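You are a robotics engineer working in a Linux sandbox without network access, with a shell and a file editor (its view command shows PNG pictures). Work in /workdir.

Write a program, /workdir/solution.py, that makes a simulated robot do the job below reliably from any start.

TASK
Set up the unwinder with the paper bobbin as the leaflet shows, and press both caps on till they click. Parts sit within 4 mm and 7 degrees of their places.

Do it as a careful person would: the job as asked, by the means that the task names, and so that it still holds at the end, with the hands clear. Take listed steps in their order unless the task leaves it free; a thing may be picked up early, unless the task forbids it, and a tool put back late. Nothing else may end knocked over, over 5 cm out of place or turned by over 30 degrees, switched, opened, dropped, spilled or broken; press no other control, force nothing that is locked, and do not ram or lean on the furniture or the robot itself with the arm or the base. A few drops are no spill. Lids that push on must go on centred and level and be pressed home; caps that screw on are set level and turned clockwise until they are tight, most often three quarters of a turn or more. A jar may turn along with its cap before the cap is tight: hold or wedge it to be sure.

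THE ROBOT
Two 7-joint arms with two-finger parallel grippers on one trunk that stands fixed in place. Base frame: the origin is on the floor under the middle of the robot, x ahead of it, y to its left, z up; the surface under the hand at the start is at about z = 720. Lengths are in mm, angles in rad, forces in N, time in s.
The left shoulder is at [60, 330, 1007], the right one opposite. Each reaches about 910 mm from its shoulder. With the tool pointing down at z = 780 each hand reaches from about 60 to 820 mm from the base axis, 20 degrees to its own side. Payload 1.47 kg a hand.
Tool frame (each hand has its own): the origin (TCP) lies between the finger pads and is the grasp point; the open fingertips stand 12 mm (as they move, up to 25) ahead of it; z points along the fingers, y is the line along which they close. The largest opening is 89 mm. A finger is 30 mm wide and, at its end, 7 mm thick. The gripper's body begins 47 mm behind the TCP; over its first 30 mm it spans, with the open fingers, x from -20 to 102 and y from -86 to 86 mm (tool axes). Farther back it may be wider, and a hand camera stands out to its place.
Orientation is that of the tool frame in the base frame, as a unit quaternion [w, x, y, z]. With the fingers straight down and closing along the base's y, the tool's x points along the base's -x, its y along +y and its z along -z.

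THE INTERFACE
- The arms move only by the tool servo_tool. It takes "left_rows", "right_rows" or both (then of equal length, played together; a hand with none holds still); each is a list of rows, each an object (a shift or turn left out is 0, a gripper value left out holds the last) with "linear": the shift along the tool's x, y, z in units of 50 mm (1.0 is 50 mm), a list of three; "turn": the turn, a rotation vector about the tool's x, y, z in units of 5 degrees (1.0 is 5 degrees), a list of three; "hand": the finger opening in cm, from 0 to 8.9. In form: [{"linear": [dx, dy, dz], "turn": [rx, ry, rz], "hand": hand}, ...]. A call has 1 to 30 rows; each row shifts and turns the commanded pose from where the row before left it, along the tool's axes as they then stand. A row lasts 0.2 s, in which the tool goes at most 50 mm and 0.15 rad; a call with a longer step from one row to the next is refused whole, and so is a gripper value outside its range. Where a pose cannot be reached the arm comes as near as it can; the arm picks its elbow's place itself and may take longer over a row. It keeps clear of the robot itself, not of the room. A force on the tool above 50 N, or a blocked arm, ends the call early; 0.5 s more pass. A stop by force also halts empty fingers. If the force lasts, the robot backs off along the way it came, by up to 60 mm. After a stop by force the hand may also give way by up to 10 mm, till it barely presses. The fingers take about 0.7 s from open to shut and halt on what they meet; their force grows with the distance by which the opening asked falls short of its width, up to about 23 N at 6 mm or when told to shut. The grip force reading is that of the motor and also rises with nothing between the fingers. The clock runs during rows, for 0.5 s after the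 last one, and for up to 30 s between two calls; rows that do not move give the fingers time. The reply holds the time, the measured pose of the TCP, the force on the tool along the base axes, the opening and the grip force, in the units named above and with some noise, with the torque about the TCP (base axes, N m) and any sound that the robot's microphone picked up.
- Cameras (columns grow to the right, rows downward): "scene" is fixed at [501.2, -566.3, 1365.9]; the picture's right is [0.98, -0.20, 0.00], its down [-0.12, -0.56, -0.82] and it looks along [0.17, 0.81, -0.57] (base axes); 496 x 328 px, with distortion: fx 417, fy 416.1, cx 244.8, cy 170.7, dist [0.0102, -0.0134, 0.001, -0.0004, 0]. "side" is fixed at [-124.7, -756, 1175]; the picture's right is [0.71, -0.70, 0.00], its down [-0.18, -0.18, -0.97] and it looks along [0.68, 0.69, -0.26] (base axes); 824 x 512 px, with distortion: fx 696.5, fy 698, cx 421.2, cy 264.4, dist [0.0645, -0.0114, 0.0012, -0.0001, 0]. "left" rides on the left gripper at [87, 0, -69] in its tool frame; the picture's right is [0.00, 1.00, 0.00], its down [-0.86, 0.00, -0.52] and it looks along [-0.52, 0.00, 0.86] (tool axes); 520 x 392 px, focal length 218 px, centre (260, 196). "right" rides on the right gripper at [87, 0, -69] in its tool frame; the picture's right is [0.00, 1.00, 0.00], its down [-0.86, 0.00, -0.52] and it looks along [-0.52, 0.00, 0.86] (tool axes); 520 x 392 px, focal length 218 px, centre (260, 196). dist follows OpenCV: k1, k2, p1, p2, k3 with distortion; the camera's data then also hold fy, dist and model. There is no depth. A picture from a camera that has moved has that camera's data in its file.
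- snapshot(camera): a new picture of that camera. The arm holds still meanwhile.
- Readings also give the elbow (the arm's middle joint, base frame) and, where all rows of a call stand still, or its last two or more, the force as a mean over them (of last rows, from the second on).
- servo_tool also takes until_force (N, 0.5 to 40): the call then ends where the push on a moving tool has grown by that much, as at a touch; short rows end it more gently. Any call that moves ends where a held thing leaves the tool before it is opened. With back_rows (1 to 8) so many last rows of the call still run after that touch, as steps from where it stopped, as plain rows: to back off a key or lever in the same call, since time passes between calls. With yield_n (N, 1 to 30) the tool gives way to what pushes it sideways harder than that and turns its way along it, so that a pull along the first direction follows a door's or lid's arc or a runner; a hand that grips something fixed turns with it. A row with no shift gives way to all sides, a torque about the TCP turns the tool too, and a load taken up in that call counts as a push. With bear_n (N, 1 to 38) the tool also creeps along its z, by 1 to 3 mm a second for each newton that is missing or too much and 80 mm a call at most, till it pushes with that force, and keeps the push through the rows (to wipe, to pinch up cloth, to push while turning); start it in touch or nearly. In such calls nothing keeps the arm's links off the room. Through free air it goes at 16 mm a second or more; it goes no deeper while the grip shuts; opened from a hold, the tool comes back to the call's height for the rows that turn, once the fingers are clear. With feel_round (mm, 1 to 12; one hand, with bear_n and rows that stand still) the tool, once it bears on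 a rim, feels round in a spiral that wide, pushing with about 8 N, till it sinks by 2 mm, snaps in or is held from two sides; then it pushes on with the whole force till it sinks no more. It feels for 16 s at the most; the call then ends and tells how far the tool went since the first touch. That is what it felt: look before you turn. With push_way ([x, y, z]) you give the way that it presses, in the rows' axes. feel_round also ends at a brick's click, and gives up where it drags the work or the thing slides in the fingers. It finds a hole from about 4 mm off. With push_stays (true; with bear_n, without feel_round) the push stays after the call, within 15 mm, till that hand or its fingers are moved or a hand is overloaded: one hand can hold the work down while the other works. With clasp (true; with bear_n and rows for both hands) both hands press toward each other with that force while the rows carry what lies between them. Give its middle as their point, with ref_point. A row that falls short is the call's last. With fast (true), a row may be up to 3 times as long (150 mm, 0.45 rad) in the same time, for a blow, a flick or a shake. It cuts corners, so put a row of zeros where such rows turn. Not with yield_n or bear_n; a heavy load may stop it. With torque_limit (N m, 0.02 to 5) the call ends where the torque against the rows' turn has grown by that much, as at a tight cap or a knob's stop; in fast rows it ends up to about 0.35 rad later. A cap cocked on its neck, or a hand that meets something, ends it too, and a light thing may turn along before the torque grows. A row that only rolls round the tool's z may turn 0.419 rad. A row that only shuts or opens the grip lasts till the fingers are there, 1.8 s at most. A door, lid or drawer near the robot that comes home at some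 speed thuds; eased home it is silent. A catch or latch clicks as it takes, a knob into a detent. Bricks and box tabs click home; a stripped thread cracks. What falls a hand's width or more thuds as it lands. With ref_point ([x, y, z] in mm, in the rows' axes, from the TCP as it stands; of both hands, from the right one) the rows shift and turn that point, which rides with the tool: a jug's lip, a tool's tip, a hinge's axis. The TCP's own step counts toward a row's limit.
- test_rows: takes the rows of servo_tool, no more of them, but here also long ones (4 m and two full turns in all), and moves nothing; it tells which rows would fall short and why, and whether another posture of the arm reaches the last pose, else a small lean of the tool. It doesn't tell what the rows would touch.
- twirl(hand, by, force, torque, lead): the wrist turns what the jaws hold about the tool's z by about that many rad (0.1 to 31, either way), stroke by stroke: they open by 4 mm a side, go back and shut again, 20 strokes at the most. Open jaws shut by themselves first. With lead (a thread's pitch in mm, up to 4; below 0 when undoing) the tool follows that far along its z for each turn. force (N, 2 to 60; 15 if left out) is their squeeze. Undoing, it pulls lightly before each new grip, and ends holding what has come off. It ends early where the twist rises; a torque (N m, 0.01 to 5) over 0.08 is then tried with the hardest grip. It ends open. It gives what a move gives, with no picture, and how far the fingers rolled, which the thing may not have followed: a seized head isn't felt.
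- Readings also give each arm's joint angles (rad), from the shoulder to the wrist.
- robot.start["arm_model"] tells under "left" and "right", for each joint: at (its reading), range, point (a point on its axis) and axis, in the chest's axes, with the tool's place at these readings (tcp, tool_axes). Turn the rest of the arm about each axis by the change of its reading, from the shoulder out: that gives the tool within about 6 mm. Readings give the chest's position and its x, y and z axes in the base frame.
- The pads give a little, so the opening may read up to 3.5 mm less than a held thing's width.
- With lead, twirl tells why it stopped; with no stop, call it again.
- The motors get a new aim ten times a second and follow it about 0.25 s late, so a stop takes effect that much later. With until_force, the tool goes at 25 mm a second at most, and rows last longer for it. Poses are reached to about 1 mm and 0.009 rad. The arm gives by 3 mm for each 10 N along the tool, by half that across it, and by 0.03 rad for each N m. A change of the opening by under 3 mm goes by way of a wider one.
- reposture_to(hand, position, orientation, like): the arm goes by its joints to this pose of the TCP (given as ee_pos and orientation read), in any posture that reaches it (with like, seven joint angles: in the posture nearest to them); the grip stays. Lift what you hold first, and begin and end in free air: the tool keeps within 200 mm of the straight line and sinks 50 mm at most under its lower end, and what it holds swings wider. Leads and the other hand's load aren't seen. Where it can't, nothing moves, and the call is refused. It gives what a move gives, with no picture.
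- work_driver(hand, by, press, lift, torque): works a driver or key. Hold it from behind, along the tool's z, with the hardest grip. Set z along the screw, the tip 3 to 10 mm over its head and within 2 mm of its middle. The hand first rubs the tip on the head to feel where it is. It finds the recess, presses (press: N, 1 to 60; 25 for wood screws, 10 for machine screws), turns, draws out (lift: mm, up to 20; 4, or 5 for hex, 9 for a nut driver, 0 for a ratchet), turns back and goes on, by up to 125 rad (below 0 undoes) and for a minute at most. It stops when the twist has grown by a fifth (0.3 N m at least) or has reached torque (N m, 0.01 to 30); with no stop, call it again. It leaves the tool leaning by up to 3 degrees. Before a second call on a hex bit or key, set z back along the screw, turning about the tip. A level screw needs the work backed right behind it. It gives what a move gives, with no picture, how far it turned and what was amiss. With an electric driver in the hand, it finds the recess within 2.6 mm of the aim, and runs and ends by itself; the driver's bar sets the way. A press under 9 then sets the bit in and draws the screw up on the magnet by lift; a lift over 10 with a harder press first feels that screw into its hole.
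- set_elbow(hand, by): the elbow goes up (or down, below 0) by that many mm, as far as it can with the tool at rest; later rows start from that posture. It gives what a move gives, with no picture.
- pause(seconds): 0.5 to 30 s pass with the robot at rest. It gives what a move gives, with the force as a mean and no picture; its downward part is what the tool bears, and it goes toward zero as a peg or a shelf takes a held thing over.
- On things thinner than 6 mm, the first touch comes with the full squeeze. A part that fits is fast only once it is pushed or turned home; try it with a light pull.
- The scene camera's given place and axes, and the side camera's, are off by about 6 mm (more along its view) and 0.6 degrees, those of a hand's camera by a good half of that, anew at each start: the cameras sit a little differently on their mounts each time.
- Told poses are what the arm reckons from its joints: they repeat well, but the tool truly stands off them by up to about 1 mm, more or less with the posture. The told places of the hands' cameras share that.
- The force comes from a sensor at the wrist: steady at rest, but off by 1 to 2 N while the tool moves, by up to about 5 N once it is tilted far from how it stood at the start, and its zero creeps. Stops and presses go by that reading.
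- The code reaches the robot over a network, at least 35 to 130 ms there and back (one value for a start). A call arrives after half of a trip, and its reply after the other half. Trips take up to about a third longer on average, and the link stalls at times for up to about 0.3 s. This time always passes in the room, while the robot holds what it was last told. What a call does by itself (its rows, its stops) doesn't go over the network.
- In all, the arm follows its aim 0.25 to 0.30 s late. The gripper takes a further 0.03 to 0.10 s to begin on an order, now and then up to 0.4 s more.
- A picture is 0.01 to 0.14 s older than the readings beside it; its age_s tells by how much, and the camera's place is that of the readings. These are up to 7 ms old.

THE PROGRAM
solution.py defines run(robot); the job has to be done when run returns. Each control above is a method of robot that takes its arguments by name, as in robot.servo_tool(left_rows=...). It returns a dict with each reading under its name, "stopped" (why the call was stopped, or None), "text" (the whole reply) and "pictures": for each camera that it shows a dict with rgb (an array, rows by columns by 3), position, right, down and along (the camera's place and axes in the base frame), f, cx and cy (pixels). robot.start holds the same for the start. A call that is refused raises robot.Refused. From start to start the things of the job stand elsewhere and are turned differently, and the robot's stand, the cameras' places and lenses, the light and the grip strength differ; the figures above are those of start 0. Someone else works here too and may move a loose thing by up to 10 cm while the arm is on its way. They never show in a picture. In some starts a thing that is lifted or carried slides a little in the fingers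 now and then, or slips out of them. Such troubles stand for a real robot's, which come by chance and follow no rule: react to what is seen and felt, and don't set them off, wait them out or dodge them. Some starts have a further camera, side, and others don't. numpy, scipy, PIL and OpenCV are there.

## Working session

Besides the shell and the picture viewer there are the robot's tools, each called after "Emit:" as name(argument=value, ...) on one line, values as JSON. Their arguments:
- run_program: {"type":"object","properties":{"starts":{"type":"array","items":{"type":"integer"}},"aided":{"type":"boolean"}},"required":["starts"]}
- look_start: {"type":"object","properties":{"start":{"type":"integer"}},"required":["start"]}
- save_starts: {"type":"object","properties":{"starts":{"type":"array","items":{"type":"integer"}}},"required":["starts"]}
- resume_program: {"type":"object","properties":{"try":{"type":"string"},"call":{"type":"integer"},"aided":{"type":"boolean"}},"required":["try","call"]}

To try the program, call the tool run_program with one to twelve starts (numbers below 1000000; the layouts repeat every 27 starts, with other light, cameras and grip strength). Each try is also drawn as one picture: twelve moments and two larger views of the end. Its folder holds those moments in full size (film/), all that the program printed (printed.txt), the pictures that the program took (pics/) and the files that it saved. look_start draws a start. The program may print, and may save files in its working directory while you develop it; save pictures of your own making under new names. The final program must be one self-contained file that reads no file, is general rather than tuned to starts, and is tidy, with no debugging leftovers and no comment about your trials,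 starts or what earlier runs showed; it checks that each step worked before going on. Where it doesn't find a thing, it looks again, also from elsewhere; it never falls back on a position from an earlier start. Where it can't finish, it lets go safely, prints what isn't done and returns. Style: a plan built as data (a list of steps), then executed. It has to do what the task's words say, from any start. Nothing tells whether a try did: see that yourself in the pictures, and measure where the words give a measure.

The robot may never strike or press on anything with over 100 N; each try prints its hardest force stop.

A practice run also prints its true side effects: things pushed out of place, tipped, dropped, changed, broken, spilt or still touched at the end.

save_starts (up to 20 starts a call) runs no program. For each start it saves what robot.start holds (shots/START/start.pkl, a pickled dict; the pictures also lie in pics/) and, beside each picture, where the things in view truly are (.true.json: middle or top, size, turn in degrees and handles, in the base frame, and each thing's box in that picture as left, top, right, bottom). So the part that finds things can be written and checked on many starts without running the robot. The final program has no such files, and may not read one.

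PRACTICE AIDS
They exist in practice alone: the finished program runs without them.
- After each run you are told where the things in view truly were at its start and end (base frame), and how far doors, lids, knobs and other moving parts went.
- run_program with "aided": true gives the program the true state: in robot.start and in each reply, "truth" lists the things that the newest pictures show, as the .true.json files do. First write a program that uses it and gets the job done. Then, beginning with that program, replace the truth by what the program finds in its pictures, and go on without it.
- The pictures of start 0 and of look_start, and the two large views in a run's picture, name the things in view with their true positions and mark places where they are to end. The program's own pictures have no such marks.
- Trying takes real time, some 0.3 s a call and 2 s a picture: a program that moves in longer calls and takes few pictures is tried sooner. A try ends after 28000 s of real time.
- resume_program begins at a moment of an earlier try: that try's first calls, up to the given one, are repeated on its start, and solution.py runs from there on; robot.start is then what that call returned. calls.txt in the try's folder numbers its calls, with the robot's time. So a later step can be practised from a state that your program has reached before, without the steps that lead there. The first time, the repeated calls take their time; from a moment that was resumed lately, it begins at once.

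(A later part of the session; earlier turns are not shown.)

Emit:
run_program(starts=[308,309,310,311,312,313,314,315,316,317,318,319])

```text
start 308: the program ran to its end; ended at 703 s after 397 calls; force stops 0; side effects: none; picture: runs/052_start308/film.png
truly, at the start (base frame, mm): brake disc middle [684.0, 478.0, 752.0], turned 160.0 degrees; side flange middle [785.0, 478.0, 787.0], turned 160.0 degrees; wooden hub middle [617.0, -64.0, 746.0], turned -111.0 degrees; paper bobbin middle [747.0, -53.0, 777.0], turned -111.0 degrees; side flange middle [761.0, 412.0, 787.0], turned 160.0 degrees; guide roller middle [632.0, 496.0, 740.0], turned 160.0 degrees; axle cap middle [681.0, -137.0, 742.0], turned 88.0 degrees; pin cap middle [617.0, -144.0, 738.0], turned -40.0 degrees; brown mailer left front ear middle [566.0, -597.0, 721.0], turned to -0.0 degrees (shut 90.0, open 0.0); flange rack middle [726.0, 462.0, 739.0], turned -110.0 degrees; brown mailer left inner wall middle [645.0, -528.0, 721.0], turned to 0.0 degrees (shut 90.0, open 0.0); brown mailer left wall top middle [645.0, -558.0, 721.0], turned to 0.0 degrees (shut 90.0, open 0.0); brown mailer front wall middle [565.0, -700.0, 721.0], turned to 0.0 degrees (shut 90.0, open 0.0); brown mailer left outer wall middle [645.0, -589.0, 721.0], turned to -0.0 degrees (shut 90.0, open 0.0)
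truly, at the end (base frame, mm): brake disc middle [705.0, 201.0, 825.0], turned 0.0 degrees; side flange middle [705.0, 138.0, 825.0], turned 180.0 degrees; wooden hub middle [705.0, 165.0, 824.0], turned 0.0 degrees; paper bobbin middle [705.0, 166.0, 823.0], turned 0.0 degrees; side flange middle [705.0, 192.0, 825.0], turned 0.0 degrees; guide roller middle [613.0, 165.0, 782.0], turned 0.0 degrees; axle cap middle [705.0, 122.0, 825.0], turned 0.0 degrees; pin cap middle [613.0, 125.0, 782.0], turned 0.0 degrees; orange packet middle [655.0, -400.0, 728.0], turned -6.0 degrees
truly, parts that move: brown mailer left front ear turns from 90 (shut) to 0 (open) degrees: -0 at the start, -0 to -0 on the way, -0 at the end; brown mailer left inner wall turns from 90 (shut) to 0 (open) degrees: 0 at the start, 0 to 0 on the way, 0 at the end; brown mailer left wall top turns from 90 (shut) to 0 (open) degrees: 0 at the start, 0 to 0 on the way, 0 at the end; brown mailer front wall turns from 90 (shut) to 0 (open) degrees: 0 at the start, 0 to 0 on the way, 0 at the end; brown mailer left outer wall turns from 90 (shut) to 0 (open) degrees: -0 at the start, -0 to -0 on the way, -0 at the end
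side flange: it slipped out of the fingers
side flange: it slipped out of the fingers

start 309: the program ran to its end; ended at 638 s after 360 calls; force stops 0; side effects: none; picture: runs/052_start309/film.png
truly, at the start (base frame, mm): brake disc middle [693.0, 317.0, 752.0], turned 146.0 degrees; side flange middle [791.0, 292.0, 787.0], turned 146.0 degrees; wooden hub middle [619.0, -176.0, 746.0], turned -126.0 degrees; paper bobbin middle [747.0, -199.0, 777.0], turned -126.0 degrees; side flange middle [751.0, 235.0, 787.0], turned 146.0 degrees; guide roller middle [647.0, 348.0, 740.0], turned 146.0 degrees; axle cap middle [662.0, -264.0, 742.0], turned 73.0 degrees; pin cap middle [598.0, -254.0, 738.0], turned -55.0 degrees; flange rack middle [730.0, 292.0, 739.0], turned -124.0 degrees
truly, at the end (base frame, mm): brake disc middle [705.0, 51.0, 825.0], turned 0.0 degrees; side flange middle [705.0, -12.0, 824.0], turned 0.0 degrees; wooden hub middle [705.0, 15.0, 824.0], turned 0.0 degrees; paper bobbin middle [705.0, 16.0, 823.0], turned 180.0 degrees; side flange middle [705.0, 42.0, 825.0], turned 0.0 degrees; guide roller middle [613.0, 15.0, 782.0], turned 0.0 degrees; axle cap middle [705.0, -28.0, 825.0], turned 0.0 degrees; pin cap middle [613.0, -25.0, 782.0], turned 0.0 degrees
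axle cap: it slipped out of the fingers
axle cap: it slipped out of the fingers

start 310: the program ran to its end; ended at 550 s after 311 calls; force stops 0; side effects: none; picture: runs/052_start310/film.png
truly, at the start (base frame, mm): brake disc middle [657.0, 276.0, 752.0], turned -175.0 degrees; side flange middle [749.0, 319.0, 787.0], turned -175.0 degrees; wooden hub middle [646.0, -143.0, 746.0], turned -131.0 degrees; paper bobbin middle [772.0, -176.0, 777.0], turned -131.0 degrees; side flange middle [755.0, 250.0, 787.0], turned -175.0 degrees; guide roller middle [603.0, 271.0, 740.0], turned -175.0 degrees; axle cap middle [682.0, -234.0, 742.0], turned 69.0 degrees; pin cap middle [619.0, -219.0, 738.0], turned -59.0 degrees; brown mailer left front ear middle [566.0, -697.0, 721.0], turned to -0.0 degrees (shut 90.0, open 0.0); brown mailer front wall middle [565.0, -800.0, 721.0], turned to 0.0 degrees (shut 90.0, open 0.0); brown mailer left wall top middle [645.0, -658.0, 721.0], turned to 0.0 degrees (shut 90.0, open 0.0); brown mailer left inner wall middle [645.0, -628.0, 721.0], turned to 0.0 degrees (shut 90.0, open 0.0); brown mailer left outer wall middle [645.0, -689.0, 721.0], turned to -0.0 degrees (shut 90.0, open 0.0); brown mailer middle [645.0, -800.0, 721.0], turned -90.0 degrees; orange packet middle [655.0, -500.0, 728.0], turned -6.0 degrees; brown mailer left back ear middle [723.0, -698.0, 721.0], turned to 0.0 degrees (shut 90.0, open 0.0)
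truly, at the end (base frame, mm): brake disc middle [705.0, 101.0, 824.0], turned 0.0 degrees; side flange middle [705.0, 38.0, 825.0], turned 0.0 degrees; wooden hub middle [705.0, 65.0, 824.0], turned 0.0 degrees; paper bobbin middle [705.0, 66.0, 823.0], turned 0.0 degrees; side flange middle [705.0, 92.0, 825.0], turned 180.0 degrees; guide roller middle [613.0, 65.0, 782.0], turned 0.0 degrees; axle cap middle [705.0, 22.0, 825.0], turned 0.0 degrees; pin cap middle [613.0, 25.0, 782.0], turned 0.0 degrees
truly, parts that move: brown mailer left front ear turns from 90 (shut) to 0 (open) degrees: -0 at the start, -0 to -0 on the way, -0 at the end; brown mailer front wall turns from 90 (shut) to 0 (open) degrees: 0 at the start, 0 to 0 on the way, 0 at the end; brown mailer left wall top turns from 90 (shut) to 0 (open) degrees: 0 at the start, 0 to 0 on the way, 0 at the end; brown mailer left inner wall turns from 90 (shut) to 0 (open) degrees: 0 at the start, 0 to 0 on the way, 0 at the end; brown mailer left outer wall turns from 90 (shut) to 0 (open) degrees: -0 at the start, -0 to -0 on the way, -0 at the end; brown mailer left back ear turns from 90 (shut) to 0 (open) degrees: 0 at the start, 0 to 0 on the way, 0 at the end
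axle cap: it is not between the fingers

start 311: the program ran to its end; ended at 464 s after 263 calls; force stops 0; side effects: none; picture: runs/052_start311/film.png
truly, at the start (base frame, mm): brake disc middle [661.0, 474.0, 752.0], turned 180.0 degrees; side flange middle [756.0, 508.0, 787.0], turned 180.0 degrees; wooden hub middle [591.0, -30.0, 746.0], turned -116.0 degrees; paper bobbin middle [721.0, -29.0, 777.0], turned -116.0 degrees; side flange middle [755.0, 438.0, 787.0], turned 180.0 degrees; guide roller middle [606.0, 474.0, 740.0], turned 180.0 degrees; axle cap middle [650.0, -108.0, 742.0], turned 84.0 degrees; pin cap middle [585.0, -111.0, 738.0], turned -44.0 degrees; bobbin cradle middle [667.0, -62.0, 730.0], turned -87.0 degrees
truly, at the end (base frame, mm): brake disc middle [705.0, 251.0, 824.0], turned 180.0 degrees; side flange middle [705.0, 188.0, 825.0], turned -180.0 degrees; wooden hub middle [705.0, 215.0, 824.0], turned 0.0 degrees; paper bobbin middle [705.0, 216.0, 823.0], turned 0.0 degrees; side flange middle [705.0, 242.0, 825.0], turned 180.0 degrees; guide roller middle [613.0, 215.0, 782.0], turned 0.0 degrees; axle cap middle [705.0, 172.0, 825.0], turned 0.0 degrees; pin cap middle [613.0, 175.0, 782.0], turned 0.0 degrees; orange packet middle [655.0, -350.0, 728.0], turned -6.0 degrees; brown mailer left front ear middle [566.0, -547.0, 721.0], turned to -0.0 degrees (shut 90.0, open 0.0); brown mailer left inner wall middle [645.0, -478.0, 721.0], turned to 0.0 degrees (shut 90.0, open 0.0)
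truly, parts that move: brown mailer left front ear turns from 90 (shut) to 0 (open) degrees: -0 at the start, -0 to -0 on the way, -0 at the end; brown mailer left inner wall turns from 90 (shut) to 0 (open) degrees: 0 at the start, 0 to 0 on the way, 0 at the end; brown mailer left wall top turns from 90 (shut) to 0 (open) degrees: 0 at the start, 0 to 0 on the way, 0 at the end; brown mailer left outer wall turns from 90 (shut) to 0 (open) degrees: -0 at the start, -0 to -0 on the way, -0 at the end; brown mailer left back ear turns from 90 (shut) to 0 (open) degrees: 0 at the start, 0 to 0 on the way, 0 at the end; brown mailer left lid wing turns from 90 (shut) to 0 (open) degrees: 0 at the start, 0 to 0 on the way, 0 at the end

start 312: the program ran to its end; ended at 470 s after 265 calls; force stops 0; side effects: none; picture: runs/052_start312/film.png
truly, at the start (base frame, mm): brake disc middle [622.0, 373.0, 752.0], turned 180.0 degrees; side flange middle [717.0, 408.0, 787.0], turned 180.0 degrees; wooden hub middle [590.0, -213.0, 746.0], turned -97.0 degrees; paper bobbin middle [713.0, -170.0, 777.0], turned -97.0 degrees; side flange middle [717.0, 338.0, 787.0], turned 180.0 degrees; guide roller middle [567.0, 374.0, 740.0], turned 180.0 degrees; axle cap middle [671.0, -268.0, 742.0], turned 103.0 degrees; pin cap middle [610.0, -291.0, 738.0], turned -26.0 degrees; flange rack middle [667.0, 373.0, 739.0], turned -90.0 degrees; bobbin cradle middle [673.0, -218.0, 730.0], turned -68.0 degrees
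truly, at the end (base frame, mm): brake disc middle [705.0, 102.0, 824.0], turned 0.0 degrees; side flange middle [705.0, 39.0, 825.0], turned 0.0 degrees; wooden hub middle [705.0, 66.0, 825.0], turned 0.0 degrees; paper bobbin middle [705.0, 66.0, 823.0], turned 0.0 degrees; side flange middle [705.0, 93.0, 825.0], turned -180.0 degrees; guide roller middle [613.0, 65.0, 782.0], turned 0.0 degrees; axle cap middle [705.0, 22.0, 825.0], turned 0.0 degrees; pin cap middle [613.0, 25.0, 782.0], turned 0.0 degrees; flange rack middle [667.0, 373.0, 739.0], turned -90.0 degrees; bobbin cradle middle [673.0, -218.0, 730.0], turned -68.0 degrees

start 313: the program ran to its end; ended at 483 s after 276 calls; force stops 0; side effects: none; picture: runs/052_start313/film.png
truly, at the start (base frame, mm): brake disc middle [679.0, 304.0, 752.0], turned 156.0 degrees; side flange middle [780.0, 297.0, 787.0], turned 156.0 degrees; wooden hub middle [650.0, -82.0, 746.0], turned -138.0 degrees; paper bobbin middle [771.0, -130.0, 777.0], turned -138.0 degrees; side flange middle [751.0, 233.0, 787.0], turned 156.0 degrees; guide roller middle [629.0, 326.0, 740.0], turned 156.0 degrees; axle cap middle [675.0, -177.0, 742.0], turned 62.0 degrees; pin cap middle [614.0, -154.0, 738.0], turned -67.0 degrees; bobbin cradle middle [709.0, -140.0, 730.0], turned -109.0 degrees
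truly, at the end (base frame, mm): brake disc middle [705.0, 51.0, 824.0], turned 0.0 degrees; side flange middle [705.0, -12.0, 824.0], turned 0.0 degrees; wooden hub middle [705.0, 15.0, 824.0], turned 0.0 degrees; paper bobbin middle [705.0, 16.0, 823.0], turned 180.0 degrees; side flange middle [705.0, 42.0, 825.0], turned 180.0 degrees; guide roller middle [613.0, 15.0, 782.0], turned 0.0 degrees; axle cap middle [705.0, -28.0, 825.0], turned 0.0 degrees; pin cap middle [613.0, -25.0, 782.0], turned 0.0 degrees

start 314: the program ran to its end; ended at 670 s after 374 calls; force stops 0; side effects: none; picture: runs/052_start314/film.png
truly, at the start (base frame, mm): brake disc middle [715.0, 367.0, 752.0], turned 156.0 degrees; side flange middle [816.0, 361.0, 787.0], turned 156.0 degrees; wooden hub middle [594.0, -117.0, 746.0], turned -88.0 degrees; paper bobbin middle [709.0, -56.0, 777.0], turned -88.0 degrees; side flange middle [788.0, 297.0, 787.0], turned 156.0 degrees; guide roller middle [665.0, 389.0, 740.0], turned 156.0 degrees; axle cap middle [683.0, -160.0, 742.0], turned 111.0 degrees; pin cap middle [626.0, -191.0, 738.0], turned -17.0 degrees; bobbin cradle middle [677.0, -110.0, 730.0], turned -60.0 degrees
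truly, at the end (base frame, mm): brake disc middle [705.0, 151.0, 825.0], turned 0.0 degrees; side flange middle [705.0, 88.0, 825.0], turned 0.0 degrees; wooden hub middle [705.0, 115.0, 824.0], turned 0.0 degrees; paper bobbin middle [705.0, 116.0, 823.0], turned 0.0 degrees; side flange middle [705.0, 142.0, 825.0], turned 180.0 degrees; guide roller middle [613.0, 115.0, 782.0], turned 0.0 degrees; axle cap middle [705.0, 72.0, 825.0], turned 0.0 degrees; pin cap middle [613.0, 75.0, 782.0], turned 180.0 degrees; orange packet middle [655.0, -450.0, 728.0], turned -6.0 degrees
pin cap: it slipped out of the fingers

start 315: the program ran to its end; ended at 476 s after 261 calls; force stops 0; side effects: none; picture: runs/052_start315/film.png
truly, at the start (base frame, mm): brake disc middle [627.0, 246.0, 752.0], turned -175.0 degrees; side flange middle [719.0, 290.0, 787.0], turned -175.0 degrees; wooden hub middle [611.0, -190.0, 746.0], turned -113.0 degrees; paper bobbin middle [741.0, -183.0, 777.0], turned -113.0 degrees; side flange middle [725.0, 220.0, 787.0], turned -175.0 degrees; guide roller middle [573.0, 241.0, 740.0], turned -175.0 degrees; axle cap middle [673.0, -265.0, 742.0], turned 87.0 degrees; pin cap middle [608.0, -270.0, 738.0], turned -42.0 degrees; flange rack middle [672.0, 250.0, 739.0], turned -85.0 degrees; bobbin cradle middle [689.0, -218.0, 730.0], turned -85.0 degrees
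truly, at the end (base frame, mm): brake disc middle [705.0, 101.0, 824.0], turned 0.0 degrees; side flange middle [705.0, 38.0, 825.0], turned 180.0 degrees; wooden hub middle [705.0, 65.0, 825.0], turned 0.0 degrees; paper bobbin middle [705.0, 66.0, 823.0], turned 0.0 degrees; side flange middle [705.0, 92.0, 825.0], turned 0.0 degrees; guide roller middle [613.0, 65.0, 782.0], turned 0.0 degrees; axle cap middle [705.0, 22.0, 825.0], turned 0.0 degrees; pin cap middle [613.0, 25.0, 782.0], turned 0.0 degrees; flange rack middle [672.0, 250.0, 739.0], turned -85.0 degrees
truly, parts that move: brown mailer left inner wall turns from 90 (shut) to 0 (open) degrees: 0 at the start, 0 to 0 on the way, 0 at the end; brown mailer left wall top turns from 90 (shut) to 0 (open) degrees: 0 at the start, 0 to 0 on the way, 0 at the end; brown mailer left outer wall turns from 90 (shut) to 0 (open) degrees: -0 at the start, -0 to -0 on the way, -0 at the end; brown mailer left front ear turns from 90 (shut) to 0 (open) degrees: -0 at the start, -0 to -0 on the way, -0 at the end

start 316: the program ran to its end; ended at 588 s after 320 calls; force stops 0; side effects: none; picture: runs/052_start316/film.png
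truly, at the start (base frame, mm): brake disc middle [697.0, 462.0, 752.0], turned -179.0 degrees; side flange middle [791.0, 498.0, 787.0], turned -179.0 degrees; wooden hub middle [614.0, 54.0, 746.0], turned -143.0 degrees; paper bobbin middle [730.0, -5.0, 777.0], turned -143.0 degrees; side flange middle [792.0, 428.0, 787.0], turned -179.0 degrees; guide roller middle [642.0, 461.0, 740.0], turned -179.0 degrees; axle cap middle [630.0, -42.0, 742.0], turned 56.0 degrees; pin cap middle [571.0, -14.0, 738.0], turned -72.0 degrees; bobbin cradle middle [667.0, -9.0, 730.0], turned -115.0 degrees
truly, at the end (base frame, mm): brake disc middle [705.0, 202.0, 825.0], turned 0.0 degrees; side flange middle [705.0, 139.0, 825.0], turned -180.0 degrees; wooden hub middle [705.0, 166.0, 824.0], turned 0.0 degrees; paper bobbin middle [705.0, 166.0, 823.0], turned 0.0 degrees; side flange middle [705.0, 193.0, 825.0], turned -180.0 degrees; guide roller middle [613.0, 165.0, 782.0], turned 0.0 degrees; axle cap middle [705.0, 122.0, 825.0], turned 0.0 degrees; pin cap middle [613.0, 125.0, 782.0], turned 180.0 degrees; orange packet middle [655.0, -400.0, 728.0], turned -6.0 degrees
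truly, parts that move: brown mailer left inner wall turns from 90 (shut) to 0 (open) degrees: 0 at the start, 0 to 0 on the way, 0 at the end
axle cap: it slipped out of the fingers
pin cap: it is not between the fingers

start 317: the program ran to its end; ended at 721 s after 397 calls; force stops 0; side effects: none; picture: runs/052_start317/film.png
truly, at the start (base frame, mm): brake disc middle [615.0, 432.0, 752.0], turned -178.0 degrees; side flange middle [709.0, 470.0, 787.0], turned -178.0 degrees; wooden hub middle [616.0, 38.0, 746.0], turned -140.0 degrees; paper bobbin middle [735.0, -14.0, 777.0], turned -140.0 degrees; side flange middle [711.0, 400.0, 787.0], turned -178.0 degrees; guide roller middle [560.0, 430.0, 740.0], turned -178.0 degrees; axle cap middle [637.0, -57.0, 742.0], turned 60.0 degrees; pin cap middle [577.0, -33.0, 738.0], turned -69.0 degrees
truly, at the end (base frame, mm): brake disc middle [705.0, 201.0, 824.0], turned 0.0 degrees; side flange middle [705.0, 138.0, 825.0], turned 180.0 degrees; wooden hub middle [705.0, 165.0, 824.0], turned 0.0 degrees; paper bobbin middle [705.0, 166.0, 823.0], turned 180.0 degrees; side flange middle [705.0, 192.0, 825.0], turned 180.0 degrees; guide roller middle [613.0, 165.0, 782.0], turned 0.0 degrees; axle cap middle [705.0, 122.0, 825.0], turned 0.0 degrees; pin cap middle [613.0, 125.0, 782.0], turned 0.0 degrees; orange packet middle [655.0, -400.0, 728.0], turned -6.0 degrees; flange rack middle [660.0, 433.0, 739.0], turned -88.0 degrees
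wooden hub: it slipped out of the fingers
paper bobbin: it slipped out of the fingers

start 318: the program ran to its end; ended at 463 s after 270 calls; force stops 0; side effects: none; picture: runs/052_start318/film.png
truly, at the start (base frame, mm): brake disc middle [609.0, 328.0, 752.0], turned 178.0 degrees; side flange middle [705.0, 360.0, 787.0], turned 178.0 degrees; wooden hub middle [687.0, -113.0, 746.0], turned -141.0 degrees; paper bobbin middle [805.0, -167.0, 777.0], turned -141.0 degrees; side flange middle [703.0, 290.0, 787.0], turned 178.0 degrees; guide roller middle [554.0, 330.0, 740.0], turned 178.0 degrees; axle cap middle [707.0, -209.0, 742.0], turned 59.0 degrees; pin cap middle [647.0, -183.0, 738.0], turned -69.0 degrees
truly, at the end (base frame, mm): brake disc middle [705.0, 51.0, 824.0], turned 0.0 degrees; side flange middle [705.0, -12.0, 825.0], turned -180.0 degrees; wooden hub middle [705.0, 15.0, 825.0], turned 0.0 degrees; paper bobbin middle [705.0, 16.0, 823.0], turned 0.0 degrees; side flange middle [705.0, 42.0, 825.0], turned 0.0 degrees; guide roller middle [613.0, 15.0, 782.0], turned 0.0 degrees; axle cap middle [705.0, -28.0, 825.0], turned 0.0 degrees; pin cap middle [613.0, -25.0, 782.0], turned 0.0 degrees; flange rack middle [654.0, 326.0, 739.0], turned -92.0 degrees

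start 319: the program ran to its end; ended at 455 s after 261 calls; force stops 0; side effects: none; picture: runs/052_start319/film.png
truly, at the start (base frame, mm): brake disc middle [650.0, 365.0, 752.0], turned 177.0 degrees; side flange middle [747.0, 396.0, 787.0], turned 177.0 degrees; wooden hub middle [664.0, 6.0, 746.0], turned -116.0 degrees; paper bobbin middle [794.0, 6.0, 777.0], turned -116.0 degrees; side flange middle [743.0, 326.0, 787.0], turned 177.0 degrees; guide roller middle [595.0, 368.0, 740.0], turned 177.0 degrees; axle cap middle [722.0, -73.0, 742.0], turned 84.0 degrees; pin cap middle [657.0, -75.0, 738.0], turned -45.0 degrees
truly, at the end (base frame, mm): brake disc middle [705.0, 201.0, 824.0], turned 0.0 degrees; side flange middle [705.0, 138.0, 825.0], turned 0.0 degrees; wooden hub middle [705.0, 165.0, 825.0], turned 0.0 degrees; paper bobbin middle [705.0, 166.0, 823.0], turned 0.0 degrees; side flange middle [705.0, 192.0, 825.0], turned -3.0 degrees; guide roller middle [613.0, 165.0, 782.0], turned 0.0 degrees; axle cap middle [705.0, 122.0, 825.0], turned 0.0 degrees; pin cap middle [613.0, 125.0, 782.0], turned 0.0 degrees; orange packet middle [655.0, -400.0, 728.0], turned -6.0 degrees
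truly, parts that move: brown mailer left inner wall turns from 90 (shut) to 0 (open) degrees: 0 at the start, 0 to 0 on the way, 0 at the end; brown mailer left wall top turns from 90 (shut) to 0 (open) degrees: 0 at the start, 0 to 0 on the way, 0 at the end
```

View /workdir/runs/052_start314/film.png

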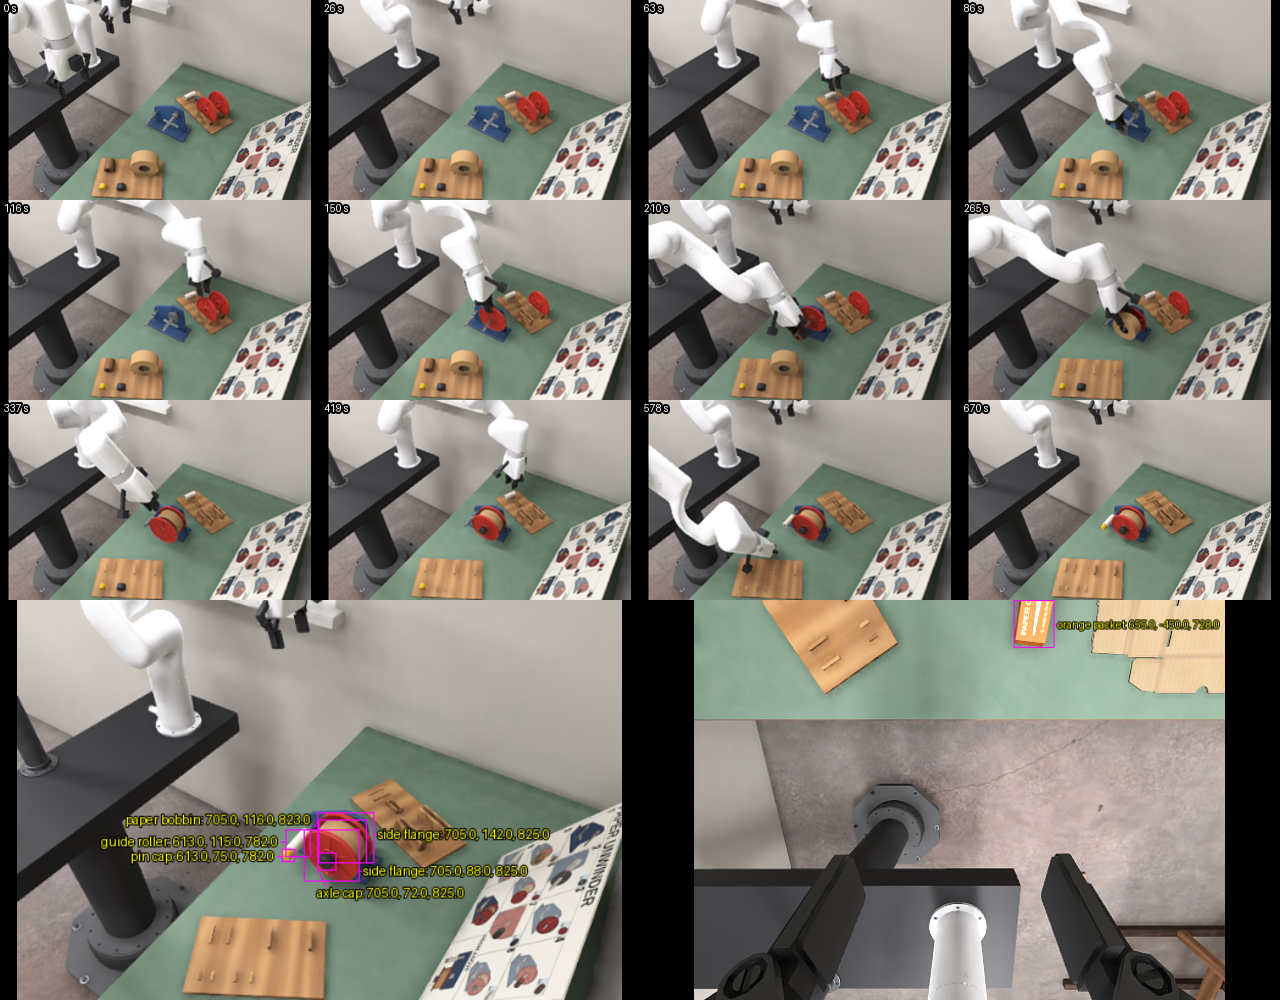

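```bash
cd /workdir && cmp solution.py dev/final_052.txt && echo same; grep -n -i "open(\|pickle\|truth\|dbg\|note(\|start [0-9]\|trial\|earlier\|import " solution.py; echo; grep -n "#" solution.py | grep -v -- "-----" | cut -c1-150; grep -n "print(" solution.py
```

```text
same
7:import math
8:from contextlib import suppress
9:from dataclasses import dataclass, replace
10:from functools import cached_property, lru_cache
11:from itertools import islice, product
13:import cv2
14:import numpy as np
15:from scipy.spatial import ConvexHull
16:from scipy.spatial.transform import Rotation
1188:    def is_open(self, arm, tool, obstacles, opening=OPEN):
1200:                               and self.is_open(arm, tool, obstacles)), 1)
1494:        aside = next((tool for tool in asides if bench.is_open(arm, tool, others, way.opening)

172:# The stand's frame: its origin is on the table under the shoulder of the axle, y runs along the
173:# shafts toward the upright, z is up. A part's frame: its middle, with y along its bore.
182:    shoulder: float     # y where the collar ends
183:    step: float         # y where the thin end begins
224:# Colours as log(red / green), log(blue / green) and log(green), less those of the table: mean, spread.
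573:    # A stronger edge near an end face can draw the outline off along the axis.
691:    # One view tells distance poorly, and a part does not slide along its level axis.
756:        self.wall = math.inf        # the y of a wall on its left
791:        # Short of the table the wall is not seen, and a sill or a frame may stand out of it.
810:        self.stand = None       # the stand's pose as this arm finds it
927:# A grip is given in the part's frame, with the tool coming from +z.
937:    tilts: tuple = (0,)     # the turns about the part's axis with which it may be picked, the best first
938:    slack: float = 12.0     # the fingers come that much wider
939:    floor: float = 4.0      # and keep that far above what the part lies on
940:    pitch: float = 0.0      # a part that is put down is let go at that pitch
941:    skew: tuple = (0,) * 6  # the nudge that the fingers give the part as they shut
942:    shut: float = 0.0       # the opening that they are told to take
943:    sink: float = 0.0       # they go that much lower first, or press as far as the soft arm gives
1062:    side: str               # the arm of choice, and the side of the stand where the part waits
1063:    short: float = 0.0      # fingers on its faces must stop that far before the seat
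1064:    regrip: Grip = None     # they go on from there with this grip; without one they push it home
1092:MARGINS = (3.0, -3.0)   # the room that the hand needs at a pick: as a rule, and where it has to feel its way in
1094:            (-55, 31), (55, 55), (68, 31), (55, 5))     # slants and tilts of the tool for a close look
1105:    doubted: bool = False   # something else may have been taken for it, so a search covers the whole bench
1131:    place: np.ndarray           # the part's pose, turned as the grip needs it
1133:    out: np.ndarray = None      # the shift that takes it out from under whatever is above it
1134:    roll: float = 0.0           # its turn about the shaft
1135:    spot: np.ndarray = None     # the part's pose where it is let go on the table, turned as the grip needs it
1136:    rest: np.ndarray = None     # and the thing's pose once it has come to rest there
1162:        self.mounted = []       # the steps that are done
1164:        self.tried = []         # the ways that ended in trouble or only moved a part
1340:CLEAR = 980.0       # with its tool point at this height the empty hand clears everything on the bench
1341:FAIR = 0.2          # the least fit that counts as a sighting
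1342:GOOD = 0.35         # and as a measurement
1343:LOOKOUTS = {"left": 240, "right": -270}     # the y, in the stand's frame, of the bench on either side
1344:SEARCHES = ((240, 0), (-30, 0), (-270, 0), (-60, 45), (110, -25), (-470, 0), (380, 20))     # y and slant
1347:          for angle in np.arange(count) * 2 * math.pi / count]      # where a bore is felt for
1354:        self.busy = self.right  # the arm that is not parked
1355:        self.held = None        # the part's pose in the tool's frame, while it is held
1787:        print(f"{step.part.name}: {trouble}")
1832:        print(f"Stopped: {trouble}. Not put on: {', '.join(step.part.name for step in PLAN if step not in done)}.")
```

Emit:
run_program(starts=[320,321,322,323,324,325,326,327,328,329,330,331])

```text
start 320: the program ran to its end; ended at 781 s after 441 calls; force stops 0; side effects: none; picture: runs/053_start320/film.png
truly, at the start (base frame, mm): brake disc middle [661.0, 404.0, 752.0], turned -154.0 degrees; side flange middle [731.0, 477.0, 787.0], turned -154.0 degrees; wooden hub middle [586.0, -46.0, 746.0], turned -132.0 degrees; paper bobbin middle [711.0, -83.0, 777.0], turned -132.0 degrees; side flange middle [762.0, 414.0, 787.0], turned -154.0 degrees; guide roller middle [611.0, 380.0, 740.0], turned -154.0 degrees; axle cap middle [620.0, -138.0, 742.0], turned 67.0 degrees; pin cap middle [557.0, -121.0, 738.0], turned -61.0 degrees; bobbin cradle middle [651.0, -98.0, 730.0], turned -104.0 degrees
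truly, at the end (base frame, mm): brake disc middle [705.0, 201.0, 825.0], turned 180.0 degrees; side flange middle [705.0, 138.0, 824.0], turned 0.0 degrees; wooden hub middle [705.0, 165.0, 824.0], turned 0.0 degrees; paper bobbin middle [705.0, 166.0, 823.0], turned 0.0 degrees; side flange middle [705.0, 192.0, 825.0], turned 180.0 degrees; guide roller middle [613.0, 165.0, 782.0], turned 0.0 degrees; axle cap middle [705.0, 122.0, 825.0], turned 0.0 degrees; pin cap middle [613.0, 125.0, 782.0], turned 0.0 degrees; orange packet middle [655.0, -400.0, 728.0], turned -6.0 degrees
truly, parts that move: brown mailer left inner wall turns from 90 (shut) to 0 (open) degrees: 0 at the start, 0 to 0 on the way, 0 at the end; brown mailer left wall top turns from 90 (shut) to 0 (open) degrees: 0 at the start, 0 to 0 on the way, 0 at the end; brown mailer left outer wall turns from 90 (shut) to 0 (open) degrees: -0 at the start, -0 to -0 on the way, -0 at the end; brown mailer left back ear turns from 90 (shut) to 0 (open) degrees: 0 at the start, 0 to 0 on the way, 0 at the end
side flange: it slipped out of the fingers
side flange: it is not between the fingers

start 321: the program ran to its end; ended at 844 s after 472 calls; force stops 0; side effects: none; picture: runs/053_start321/film.png
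truly, at the start (base frame, mm): brake disc middle [628.0, 253.0, 752.0], turned -167.0 degrees; side flange middle [713.0, 308.0, 787.0], turned -167.0 degrees; wooden hub middle [602.0, -137.0, 746.0], turned -100.0 degrees; paper bobbin middle [727.0, -100.0, 777.0], turned -100.0 degrees; side flange middle [729.0, 240.0, 787.0], turned -167.0 degrees; guide roller middle [575.0, 240.0, 740.0], turned -167.0 degrees; axle cap middle [680.0, -196.0, 742.0], turned 100.0 degrees; pin cap middle [618.0, -216.0, 738.0], turned -29.0 degrees; bobbin cradle middle [685.0, -146.0, 730.0], turned -72.0 degrees
truly, at the end (base frame, mm): brake disc middle [705.0, 51.0, 824.0], turned 180.0 degrees; side flange middle [705.0, -12.0, 824.0], turned 180.0 degrees; wooden hub middle [705.0, 15.0, 824.0], turned 0.0 degrees; paper bobbin middle [705.0, 16.0, 823.0], turned 0.0 degrees; side flange middle [705.0, 42.0, 825.0], turned 0.0 degrees; guide roller middle [613.0, 15.0, 782.0], turned 0.0 degrees; axle cap middle [705.0, -28.0, 825.0], turned 0.0 degrees; pin cap middle [613.0, -25.0, 782.0], turned 0.0 degrees; flange rack middle [672.0, 263.0, 739.0], turned -77.0 degrees
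axle cap: it slipped out of the fingers
guide roller: it slipped out of the fingers
guide roller: it slipped out of the fingers

start 322: the program ran to its end; ended at 470 s after 264 calls; force stops 0; side effects: none; picture: runs/053_start322/film.png
truly, at the start (base frame, mm): brake disc middle [694.0, 485.0, 752.0], turned 149.0 degrees; side flange middle [794.0, 466.0, 787.0], turned 149.0 degrees; wooden hub middle [695.0, 49.0, 746.0], turned -137.0 degrees; paper bobbin middle [817.0, 3.0, 777.0], turned -137.0 degrees; side flange middle [758.0, 406.0, 787.0], turned 149.0 degrees; guide roller middle [647.0, 513.0, 740.0], turned 149.0 degrees; axle cap middle [722.0, -46.0, 742.0], turned 63.0 degrees; pin cap middle [660.0, -24.0, 738.0], turned -66.0 degrees
truly, at the end (base frame, mm): brake disc middle [705.0, 201.0, 824.0], turned 180.0 degrees; side flange middle [705.0, 138.0, 825.0], turned -180.0 degrees; wooden hub middle [705.0, 165.0, 824.0], turned 0.0 degrees; paper bobbin middle [705.0, 166.0, 823.0], turned 180.0 degrees; side flange middle [705.0, 192.0, 825.0], turned 180.0 degrees; guide roller middle [613.0, 165.0, 782.0], turned 0.0 degrees; axle cap middle [705.0, 122.0, 825.0], turned 0.0 degrees; pin cap middle [613.0, 125.0, 782.0], turned 0.0 degrees; orange packet middle [655.0, -400.0, 728.0], turned -6.0 degrees
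truly, parts that move: brown mailer left inner wall turns from 90 (shut) to 0 (open) degrees: 0 at the start, 0 to 0 on the way, 0 at the end; brown mailer left wall top turns from 90 (shut) to 0 (open) degrees: 0 at the start, 0 to 0 on the way, 0 at the end

start 323: the program ran to its end; ended at 462 s after 264 calls; force stops 0; side effects: none; picture: runs/053_start323/film.png
truly, at the start (base frame, mm): brake disc middle [708.0, 318.0, 752.0], turned -176.0 degrees; side flange middle [800.0, 359.0, 787.0], turned -176.0 degrees; wooden hub middle [558.0, -74.0, 746.0], turned -117.0 degrees; paper bobbin middle [688.0, -76.0, 777.0], turned -117.0 degrees; side flange middle [805.0, 289.0, 787.0], turned -176.0 degrees; guide roller middle [653.0, 315.0, 740.0], turned -176.0 degrees; axle cap middle [615.0, -154.0, 742.0], turned 82.0 degrees; pin cap middle [550.0, -154.0, 738.0], turned -46.0 degrees; bobbin cradle middle [634.0, -107.0, 730.0], turned -89.0 degrees; flange rack middle [753.0, 321.0, 739.0], turned -86.0 degrees
truly, at the end (base frame, mm): brake disc middle [705.0, 101.0, 825.0], turned 0.0 degrees; side flange middle [705.0, 38.0, 825.0], turned 0.0 degrees; wooden hub middle [705.0, 65.0, 825.0], turned 0.0 degrees; paper bobbin middle [705.0, 66.0, 823.0], turned -180.0 degrees; side flange middle [705.0, 92.0, 825.0], turned 180.0 degrees; guide roller middle [613.0, 65.0, 782.0], turned 0.0 degrees; axle cap middle [705.0, 22.0, 825.0], turned 0.0 degrees; pin cap middle [613.0, 25.0, 782.0], turned 0.0 degrees

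start 324: the program ran to its end; ended at 729 s after 410 calls; force stops 0; side effects: none; picture: runs/053_start324/film.png
truly, at the start (base frame, mm): brake disc middle [686.0, 424.0, 752.0], turned 151.0 degrees; side flange middle [786.0, 409.0, 787.0], turned 151.0 degrees; wooden hub middle [584.0, -6.0, 746.0], turned -107.0 degrees; paper bobbin middle [712.0, 15.0, 777.0], turned -107.0 degrees; side flange middle [752.0, 347.0, 787.0], turned 151.0 degrees; guide roller middle [638.0, 451.0, 740.0], turned 151.0 degrees; axle cap middle [654.0, -75.0, 742.0], turned 93.0 degrees; pin cap middle [590.0, -87.0, 738.0], turned -36.0 degrees; bobbin cradle middle [665.0, -26.0, 730.0], turned -78.0 degrees
truly, at the end (base frame, mm): brake disc middle [705.0, 152.0, 824.0], turned 0.0 degrees; side flange middle [705.0, 89.0, 825.0], turned -180.0 degrees; wooden hub middle [705.0, 116.0, 824.0], turned 0.0 degrees; paper bobbin middle [705.0, 116.0, 823.0], turned 0.0 degrees; side flange middle [705.0, 143.0, 825.0], turned 0.0 degrees; guide roller middle [613.0, 115.0, 782.0], turned 0.0 degrees; axle cap middle [705.0, 72.0, 825.0], turned 0.0 degrees; pin cap middle [613.0, 75.0, 782.0], turned 180.0 degrees; orange packet middle [655.0, -450.0, 728.0], turned -6.0 degrees
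truly, parts that move: brown mailer left inner wall turns from 90 (shut) to 0 (open) degrees: 0 at the start, 0 to 0 on the way, 0 at the end; brown mailer left wall top turns from 90 (shut) to 0 (open) degrees: 0 at the start, 0 to 0 on the way, 0 at the end; brown mailer left outer wall turns from 90 (shut) to 0 (open) degrees: -0 at the start, -0 to -0 on the way, -0 at the end
pin cap: it slipped out of the fingers

start 325: the program ran to its end; ended at 504 s after 282 calls; force stops 0; side effects: none; picture: runs/053_start325/film.png
truly, at the start (base frame, mm): brake disc middle [709.0, 361.0, 752.0], turned -172.0 degrees; side flange middle [798.0, 409.0, 787.0], turned -172.0 degrees; wooden hub middle [637.0, -138.0, 746.0], turned -111.0 degrees; paper bobbin middle [767.0, -128.0, 777.0], turned -111.0 degrees; side flange middle [808.0, 340.0, 787.0], turned -172.0 degrees; guide roller middle [654.0, 354.0, 740.0], turned -172.0 degrees; axle cap middle [702.0, -212.0, 742.0], turned 88.0 degrees; pin cap middle [637.0, -219.0, 738.0], turned -40.0 degrees; brown mailer left front ear middle [566.0, -647.0, 721.0], turned to -0.0 degrees (shut 90.0, open 0.0)
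truly, at the end (base frame, mm): brake disc middle [705.0, 151.0, 825.0], turned -1.0 degrees; side flange middle [705.0, 88.0, 825.0], turned 180.0 degrees; wooden hub middle [705.0, 115.0, 824.0], turned 0.0 degrees; paper bobbin middle [705.0, 116.0, 824.0], turned 0.0 degrees; side flange middle [705.0, 142.0, 825.0], turned -1.0 degrees; guide roller middle [613.0, 115.0, 782.0], turned 0.0 degrees; axle cap middle [705.0, 72.0, 825.0], turned 0.0 degrees; pin cap middle [613.0, 75.0, 782.0], turned 0.0 degrees; orange packet middle [655.0, -450.0, 728.0], turned -6.0 degrees
truly, parts that move: brown mailer left front ear turns from 90 (shut) to 0 (open) degrees: -0 at the start, -0 to -0 on the way, -0 at the end; brown mailer left inner wall turns from 90 (shut) to 0 (open) degrees: 0 at the start, 0 to 0 on the way, 0 at the end; brown mailer left wall top turns from 90 (shut) to 0 (open) degrees: 0 at the start, 0 to 0 on the way, 0 at the end; brown mailer left outer wall turns from 90 (shut) to 0 (open) degrees: -0 at the start, -0 to -0 on the way, -0 at the end; brown mailer left back ear turns from 90 (shut) to 0 (open) degrees: 0 at the start, 0 to 0 on the way, 0 at the end; brown mailer left lid wing turns from 90 (shut) to 0 (open) degrees: 0 at the start, 0 to 0 on the way, 0 at the end

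start 326: the program ran to its end; ended at 605 s after 350 calls; force stops 0; side effects: none; picture: runs/053_start326/film.png
truly, at the start (base frame, mm): brake disc middle [693.0, 383.0, 752.0], turned 152.0 degrees; side flange middle [793.0, 369.0, 787.0], turned 152.0 degrees; wooden hub middle [661.0, -64.0, 746.0], turned -113.0 degrees; paper bobbin middle [791.0, -57.0, 777.0], turned -113.0 degrees; side flange middle [760.0, 307.0, 787.0], turned 152.0 degrees; guide roller middle [644.0, 408.0, 740.0], turned 152.0 degrees; axle cap middle [724.0, -139.0, 742.0], turned 87.0 degrees; pin cap middle [659.0, -144.0, 738.0], turned -42.0 degrees; brown mailer left front ear middle [566.0, -697.0, 721.0], turned to -0.0 degrees (shut 90.0, open 0.0); orange packet middle [655.0, -500.0, 728.0], turned -6.0 degrees; brown mailer left inner wall middle [645.0, -628.0, 721.0], turned to 0.0 degrees (shut 90.0, open 0.0); brown mailer left wall top middle [645.0, -658.0, 721.0], turned to 0.0 degrees (shut 90.0, open 0.0)
truly, at the end (base frame, mm): brake disc middle [705.0, 101.0, 824.0], turned 0.0 degrees; side flange middle [705.0, 38.0, 825.0], turned 0.0 degrees; wooden hub middle [705.0, 65.0, 825.0], turned 0.0 degrees; paper bobbin middle [705.0, 66.0, 823.0], turned -179.0 degrees; side flange middle [705.0, 92.0, 825.0], turned 0.0 degrees; guide roller middle [613.0, 65.0, 782.0], turned 0.0 degrees; axle cap middle [705.0, 22.0, 825.0], turned 0.0 degrees; pin cap middle [613.0, 25.0, 782.0], turned 0.0 degrees
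truly, parts that move: brown mailer left front ear turns from 90 (shut) to 0 (open) degrees: -0 at the start, -0 to -0 on the way, -0 at the end; brown mailer left inner wall turns from 90 (shut) to 0 (open) degrees: 0 at the start, 0 to 0 on the way, 0 at the end; brown mailer left wall top turns from 90 (shut) to 0 (open) degrees: 0 at the start, 0 to 0 on the way, 0 at the end
side flange: it slipped out of the fingers

start 327: the program ran to its end; ended at 463 s after 268 calls; force stops 0; side effects: none; picture: runs/053_start327/film.png
truly, at the start (base frame, mm): brake disc middle [665.0, 323.0, 752.0], turned 173.0 degrees; side flange middle [764.0, 347.0, 787.0], turned 173.0 degrees; wooden hub middle [687.0, -228.0, 746.0], turned -112.0 degrees; paper bobbin middle [816.0, -219.0, 777.0], turned -112.0 degrees; side flange middle [755.0, 277.0, 787.0], turned 173.0 degrees; guide roller middle [610.0, 329.0, 740.0], turned 173.0 degrees; axle cap middle [750.0, -302.0, 742.0], turned 87.0 degrees; pin cap middle [685.0, -308.0, 738.0], turned -41.0 degrees
truly, at the end (base frame, mm): brake disc middle [705.0, 51.0, 824.0], turned 0.0 degrees; side flange middle [705.0, -12.0, 825.0], turned 0.0 degrees; wooden hub middle [705.0, 15.0, 825.0], turned 0.0 degrees; paper bobbin middle [705.0, 16.0, 823.0], turned 0.0 degrees; side flange middle [705.0, 42.0, 825.0], turned 0.0 degrees; guide roller middle [613.0, 15.0, 782.0], turned 0.0 degrees; axle cap middle [705.0, -28.0, 825.0], turned 0.0 degrees; pin cap middle [613.0, -25.0, 782.0], turned 0.0 degrees
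truly, parts that move: brown mailer left inner wall turns from 90 (shut) to 0 (open) degrees: 0 at the start, 0 to 0 on the way, 0 at the end

start 328: the program ran to its end; ended at 474 s after 270 calls; force stops 0; side effects: none; picture: runs/053_start328/film.png
truly, at the start (base frame, mm): brake disc middle [632.0, 397.0, 752.0], turned -180.0 degrees; side flange middle [727.0, 433.0, 787.0], turned -180.0 degrees; wooden hub middle [685.0, 38.0, 746.0], turned -107.0 degrees; paper bobbin middle [813.0, 60.0, 777.0], turned -107.0 degrees; side flange middle [728.0, 363.0, 787.0], turned -180.0 degrees; guide roller middle [577.0, 397.0, 740.0], turned -180.0 degrees; axle cap middle [755.0, -30.0, 742.0], turned 93.0 degrees; pin cap middle [692.0, -42.0, 738.0], turned -35.0 degrees; brown mailer left front ear middle [566.0, -597.0, 721.0], turned to -0.0 degrees (shut 90.0, open 0.0); brown mailer left inner wall middle [645.0, -528.0, 721.0], turned to 0.0 degrees (shut 90.0, open 0.0); brown mailer left wall top middle [645.0, -558.0, 721.0], turned to 0.0 degrees (shut 90.0, open 0.0); brown mailer front wall middle [565.0, -700.0, 721.0], turned to 0.0 degrees (shut 90.0, open 0.0); brown mailer left outer wall middle [645.0, -589.0, 721.0], turned to -0.0 degrees (shut 90.0, open 0.0); orange packet middle [655.0, -400.0, 728.0], turned -6.0 degrees; brown mailer middle [645.0, -700.0, 721.0], turned -90.0 degrees
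truly, at the end (base frame, mm): brake disc middle [705.0, 201.0, 824.0], turned 0.0 degrees; side flange middle [705.0, 138.0, 824.0], turned 0.0 degrees; wooden hub middle [705.0, 165.0, 824.0], turned 0.0 degrees; paper bobbin middle [705.0, 166.0, 823.0], turned 180.0 degrees; side flange middle [705.0, 192.0, 825.0], turned 180.0 degrees; guide roller middle [613.0, 165.0, 782.0], turned 0.0 degrees; axle cap middle [705.0, 122.0, 825.0], turned 0.0 degrees; pin cap middle [613.0, 125.0, 782.0], turned 0.0 degrees; orange packet middle [655.0, -400.0, 728.0], turned -6.0 degrees; flange rack middle [677.0, 397.0, 739.0], turned -90.0 degrees
truly, parts that move: brown mailer left front ear turns from 90 (shut) to 0 (open) degrees: -0 at the start, -0 to -0 on the way, -0 at the end; brown mailer left inner wall turns from 90 (shut) to 0 (open) degrees: 0 at the start, 0 to 0 on the way, 0 at the end; brown mailer left wall top turns from 90 (shut) to 0 (open) degrees: 0 at the start, 0 to 0 on the way, 0 at the end; brown mailer front wall turns from 90 (shut) to 0 (open) degrees: 0 at the start, 0 to 0 on the way, 0 at the end; brown mailer left outer wall turns from 90 (shut) to 0 (open) degrees: -0 at the start, -0 to -0 on the way, -0 at the end

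start 329: the program ran to its end; ended at 508 s after 291 calls; force stops 0; side effects: none; picture: runs/053_start329/film.png
truly, at the start (base frame, mm): brake disc middle [655.0, 282.0, 752.0], turned 168.0 degrees; side flange middle [755.0, 296.0, 787.0], turned 168.0 degrees; wooden hub middle [684.0, -163.0, 746.0], turned -131.0 degrees; paper bobbin middle [810.0, -196.0, 777.0], turned -131.0 degrees; side flange middle [741.0, 227.0, 787.0], turned 168.0 degrees; guide roller middle [601.0, 293.0, 740.0], turned 168.0 degrees; axle cap middle [720.0, -254.0, 742.0], turned 69.0 degrees; pin cap middle [657.0, -239.0, 738.0], turned -60.0 degrees
truly, at the end (base frame, mm): brake disc middle [705.0, 51.0, 824.0], turned 0.0 degrees; side flange middle [705.0, -12.0, 825.0], turned 180.0 degrees; wooden hub middle [705.0, 15.0, 824.0], turned 0.0 degrees; paper bobbin middle [705.0, 16.0, 823.0], turned 180.0 degrees; side flange middle [705.0, 42.0, 825.0], turned 0.0 degrees; guide roller middle [613.0, 15.0, 782.0], turned 0.0 degrees; axle cap middle [705.0, -28.0, 825.0], turned 0.0 degrees; pin cap middle [613.0, -25.0, 782.0], turned 0.0 degrees
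wooden hub: it is not between the fingers

start 330: the program ran to its end; ended at 464 s after 261 calls; force stops 0; side effects: none; picture: runs/053_start330/film.png
truly, at the start (base frame, mm): brake disc middle [661.0, 223.0, 752.0], turned -170.0 degrees; side flange middle [749.0, 273.0, 787.0], turned -170.0 degrees; wooden hub middle [624.0, -204.0, 746.0], turned -119.0 degrees; paper bobbin middle [754.0, -211.0, 777.0], turned -119.0 degrees; side flange middle [760.0, 204.0, 787.0], turned -170.0 degrees; guide roller middle [607.0, 213.0, 740.0], turned -170.0 degrees; axle cap middle [678.0, -285.0, 742.0], turned 80.0 degrees; pin cap middle [613.0, -283.0, 738.0], turned -48.0 degrees
truly, at the end (base frame, mm): brake disc middle [705.0, 52.0, 825.0], turned 0.0 degrees; side flange middle [705.0, -11.0, 824.0], turned -180.0 degrees; wooden hub middle [705.0, 16.0, 825.0], turned 0.0 degrees; paper bobbin middle [705.0, 16.0, 823.0], turned 0.0 degrees; side flange middle [705.0, 43.0, 825.0], turned 0.0 degrees; guide roller middle [613.0, 15.0, 782.0], turned 0.0 degrees; axle cap middle [705.0, -28.0, 825.0], turned 0.0 degrees; pin cap middle [613.0, -25.0, 782.0], turned 0.0 degrees

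start 331: the program ran to its end; ended at 542 s after 295 calls; force stops 0; side effects: none; picture: runs/053_start331/film.png
truly, at the start (base frame, mm): brake disc middle [654.0, 305.0, 752.0], turned -176.0 degrees; side flange middle [746.0, 348.0, 787.0], turned -176.0 degrees; wooden hub middle [630.0, -81.0, 746.0], turned -131.0 degrees; paper bobbin middle [756.0, -115.0, 777.0], turned -131.0 degrees; side flange middle [751.0, 278.0, 787.0], turned -176.0 degrees; guide roller middle [599.0, 301.0, 740.0], turned -176.0 degrees; axle cap middle [666.0, -173.0, 742.0], turned 68.0 degrees; pin cap middle [603.0, -157.0, 738.0], turned -60.0 degrees; bobbin cradle middle [695.0, -132.0, 730.0], turned -103.0 degrees; flange rack middle [698.0, 309.0, 739.0], turned -86.0 degrees
truly, at the end (base frame, mm): brake disc middle [705.0, 101.0, 824.0], turned 0.0 degrees; side flange middle [705.0, 38.0, 825.0], turned 0.0 degrees; wooden hub middle [705.0, 65.0, 825.0], turned 0.0 degrees; paper bobbin middle [705.0, 66.0, 823.0], turned -180.0 degrees; side flange middle [705.0, 92.0, 825.0], turned -180.0 degrees; guide roller middle [613.0, 65.0, 782.0], turned 0.0 degrees; axle cap middle [705.0, 22.0, 825.0], turned 0.0 degrees; pin cap middle [613.0, 25.0, 782.0], turned 0.0 degrees
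pin cap: it is not between the fingers
```

```bash
cd /workdir && cmp solution.py dev/final_052.txt && cmp solution.py runs/053_start331/solution.py && echo "final file = tested file"; for p in "slipped" "not between" "Stopped"; do echo "$p: $(cat runs/05[23]_start*/printed.txt | grep -c "$p") events in $(grep -l "$p" runs/05[23]_start*/printed.txt | wc -l) tries"; done
```

```text
final file = tested file
slipped: 14 events in 9 tries
not between: 5 events in 5 tries
Stopped: 0 events in 0 tries
```

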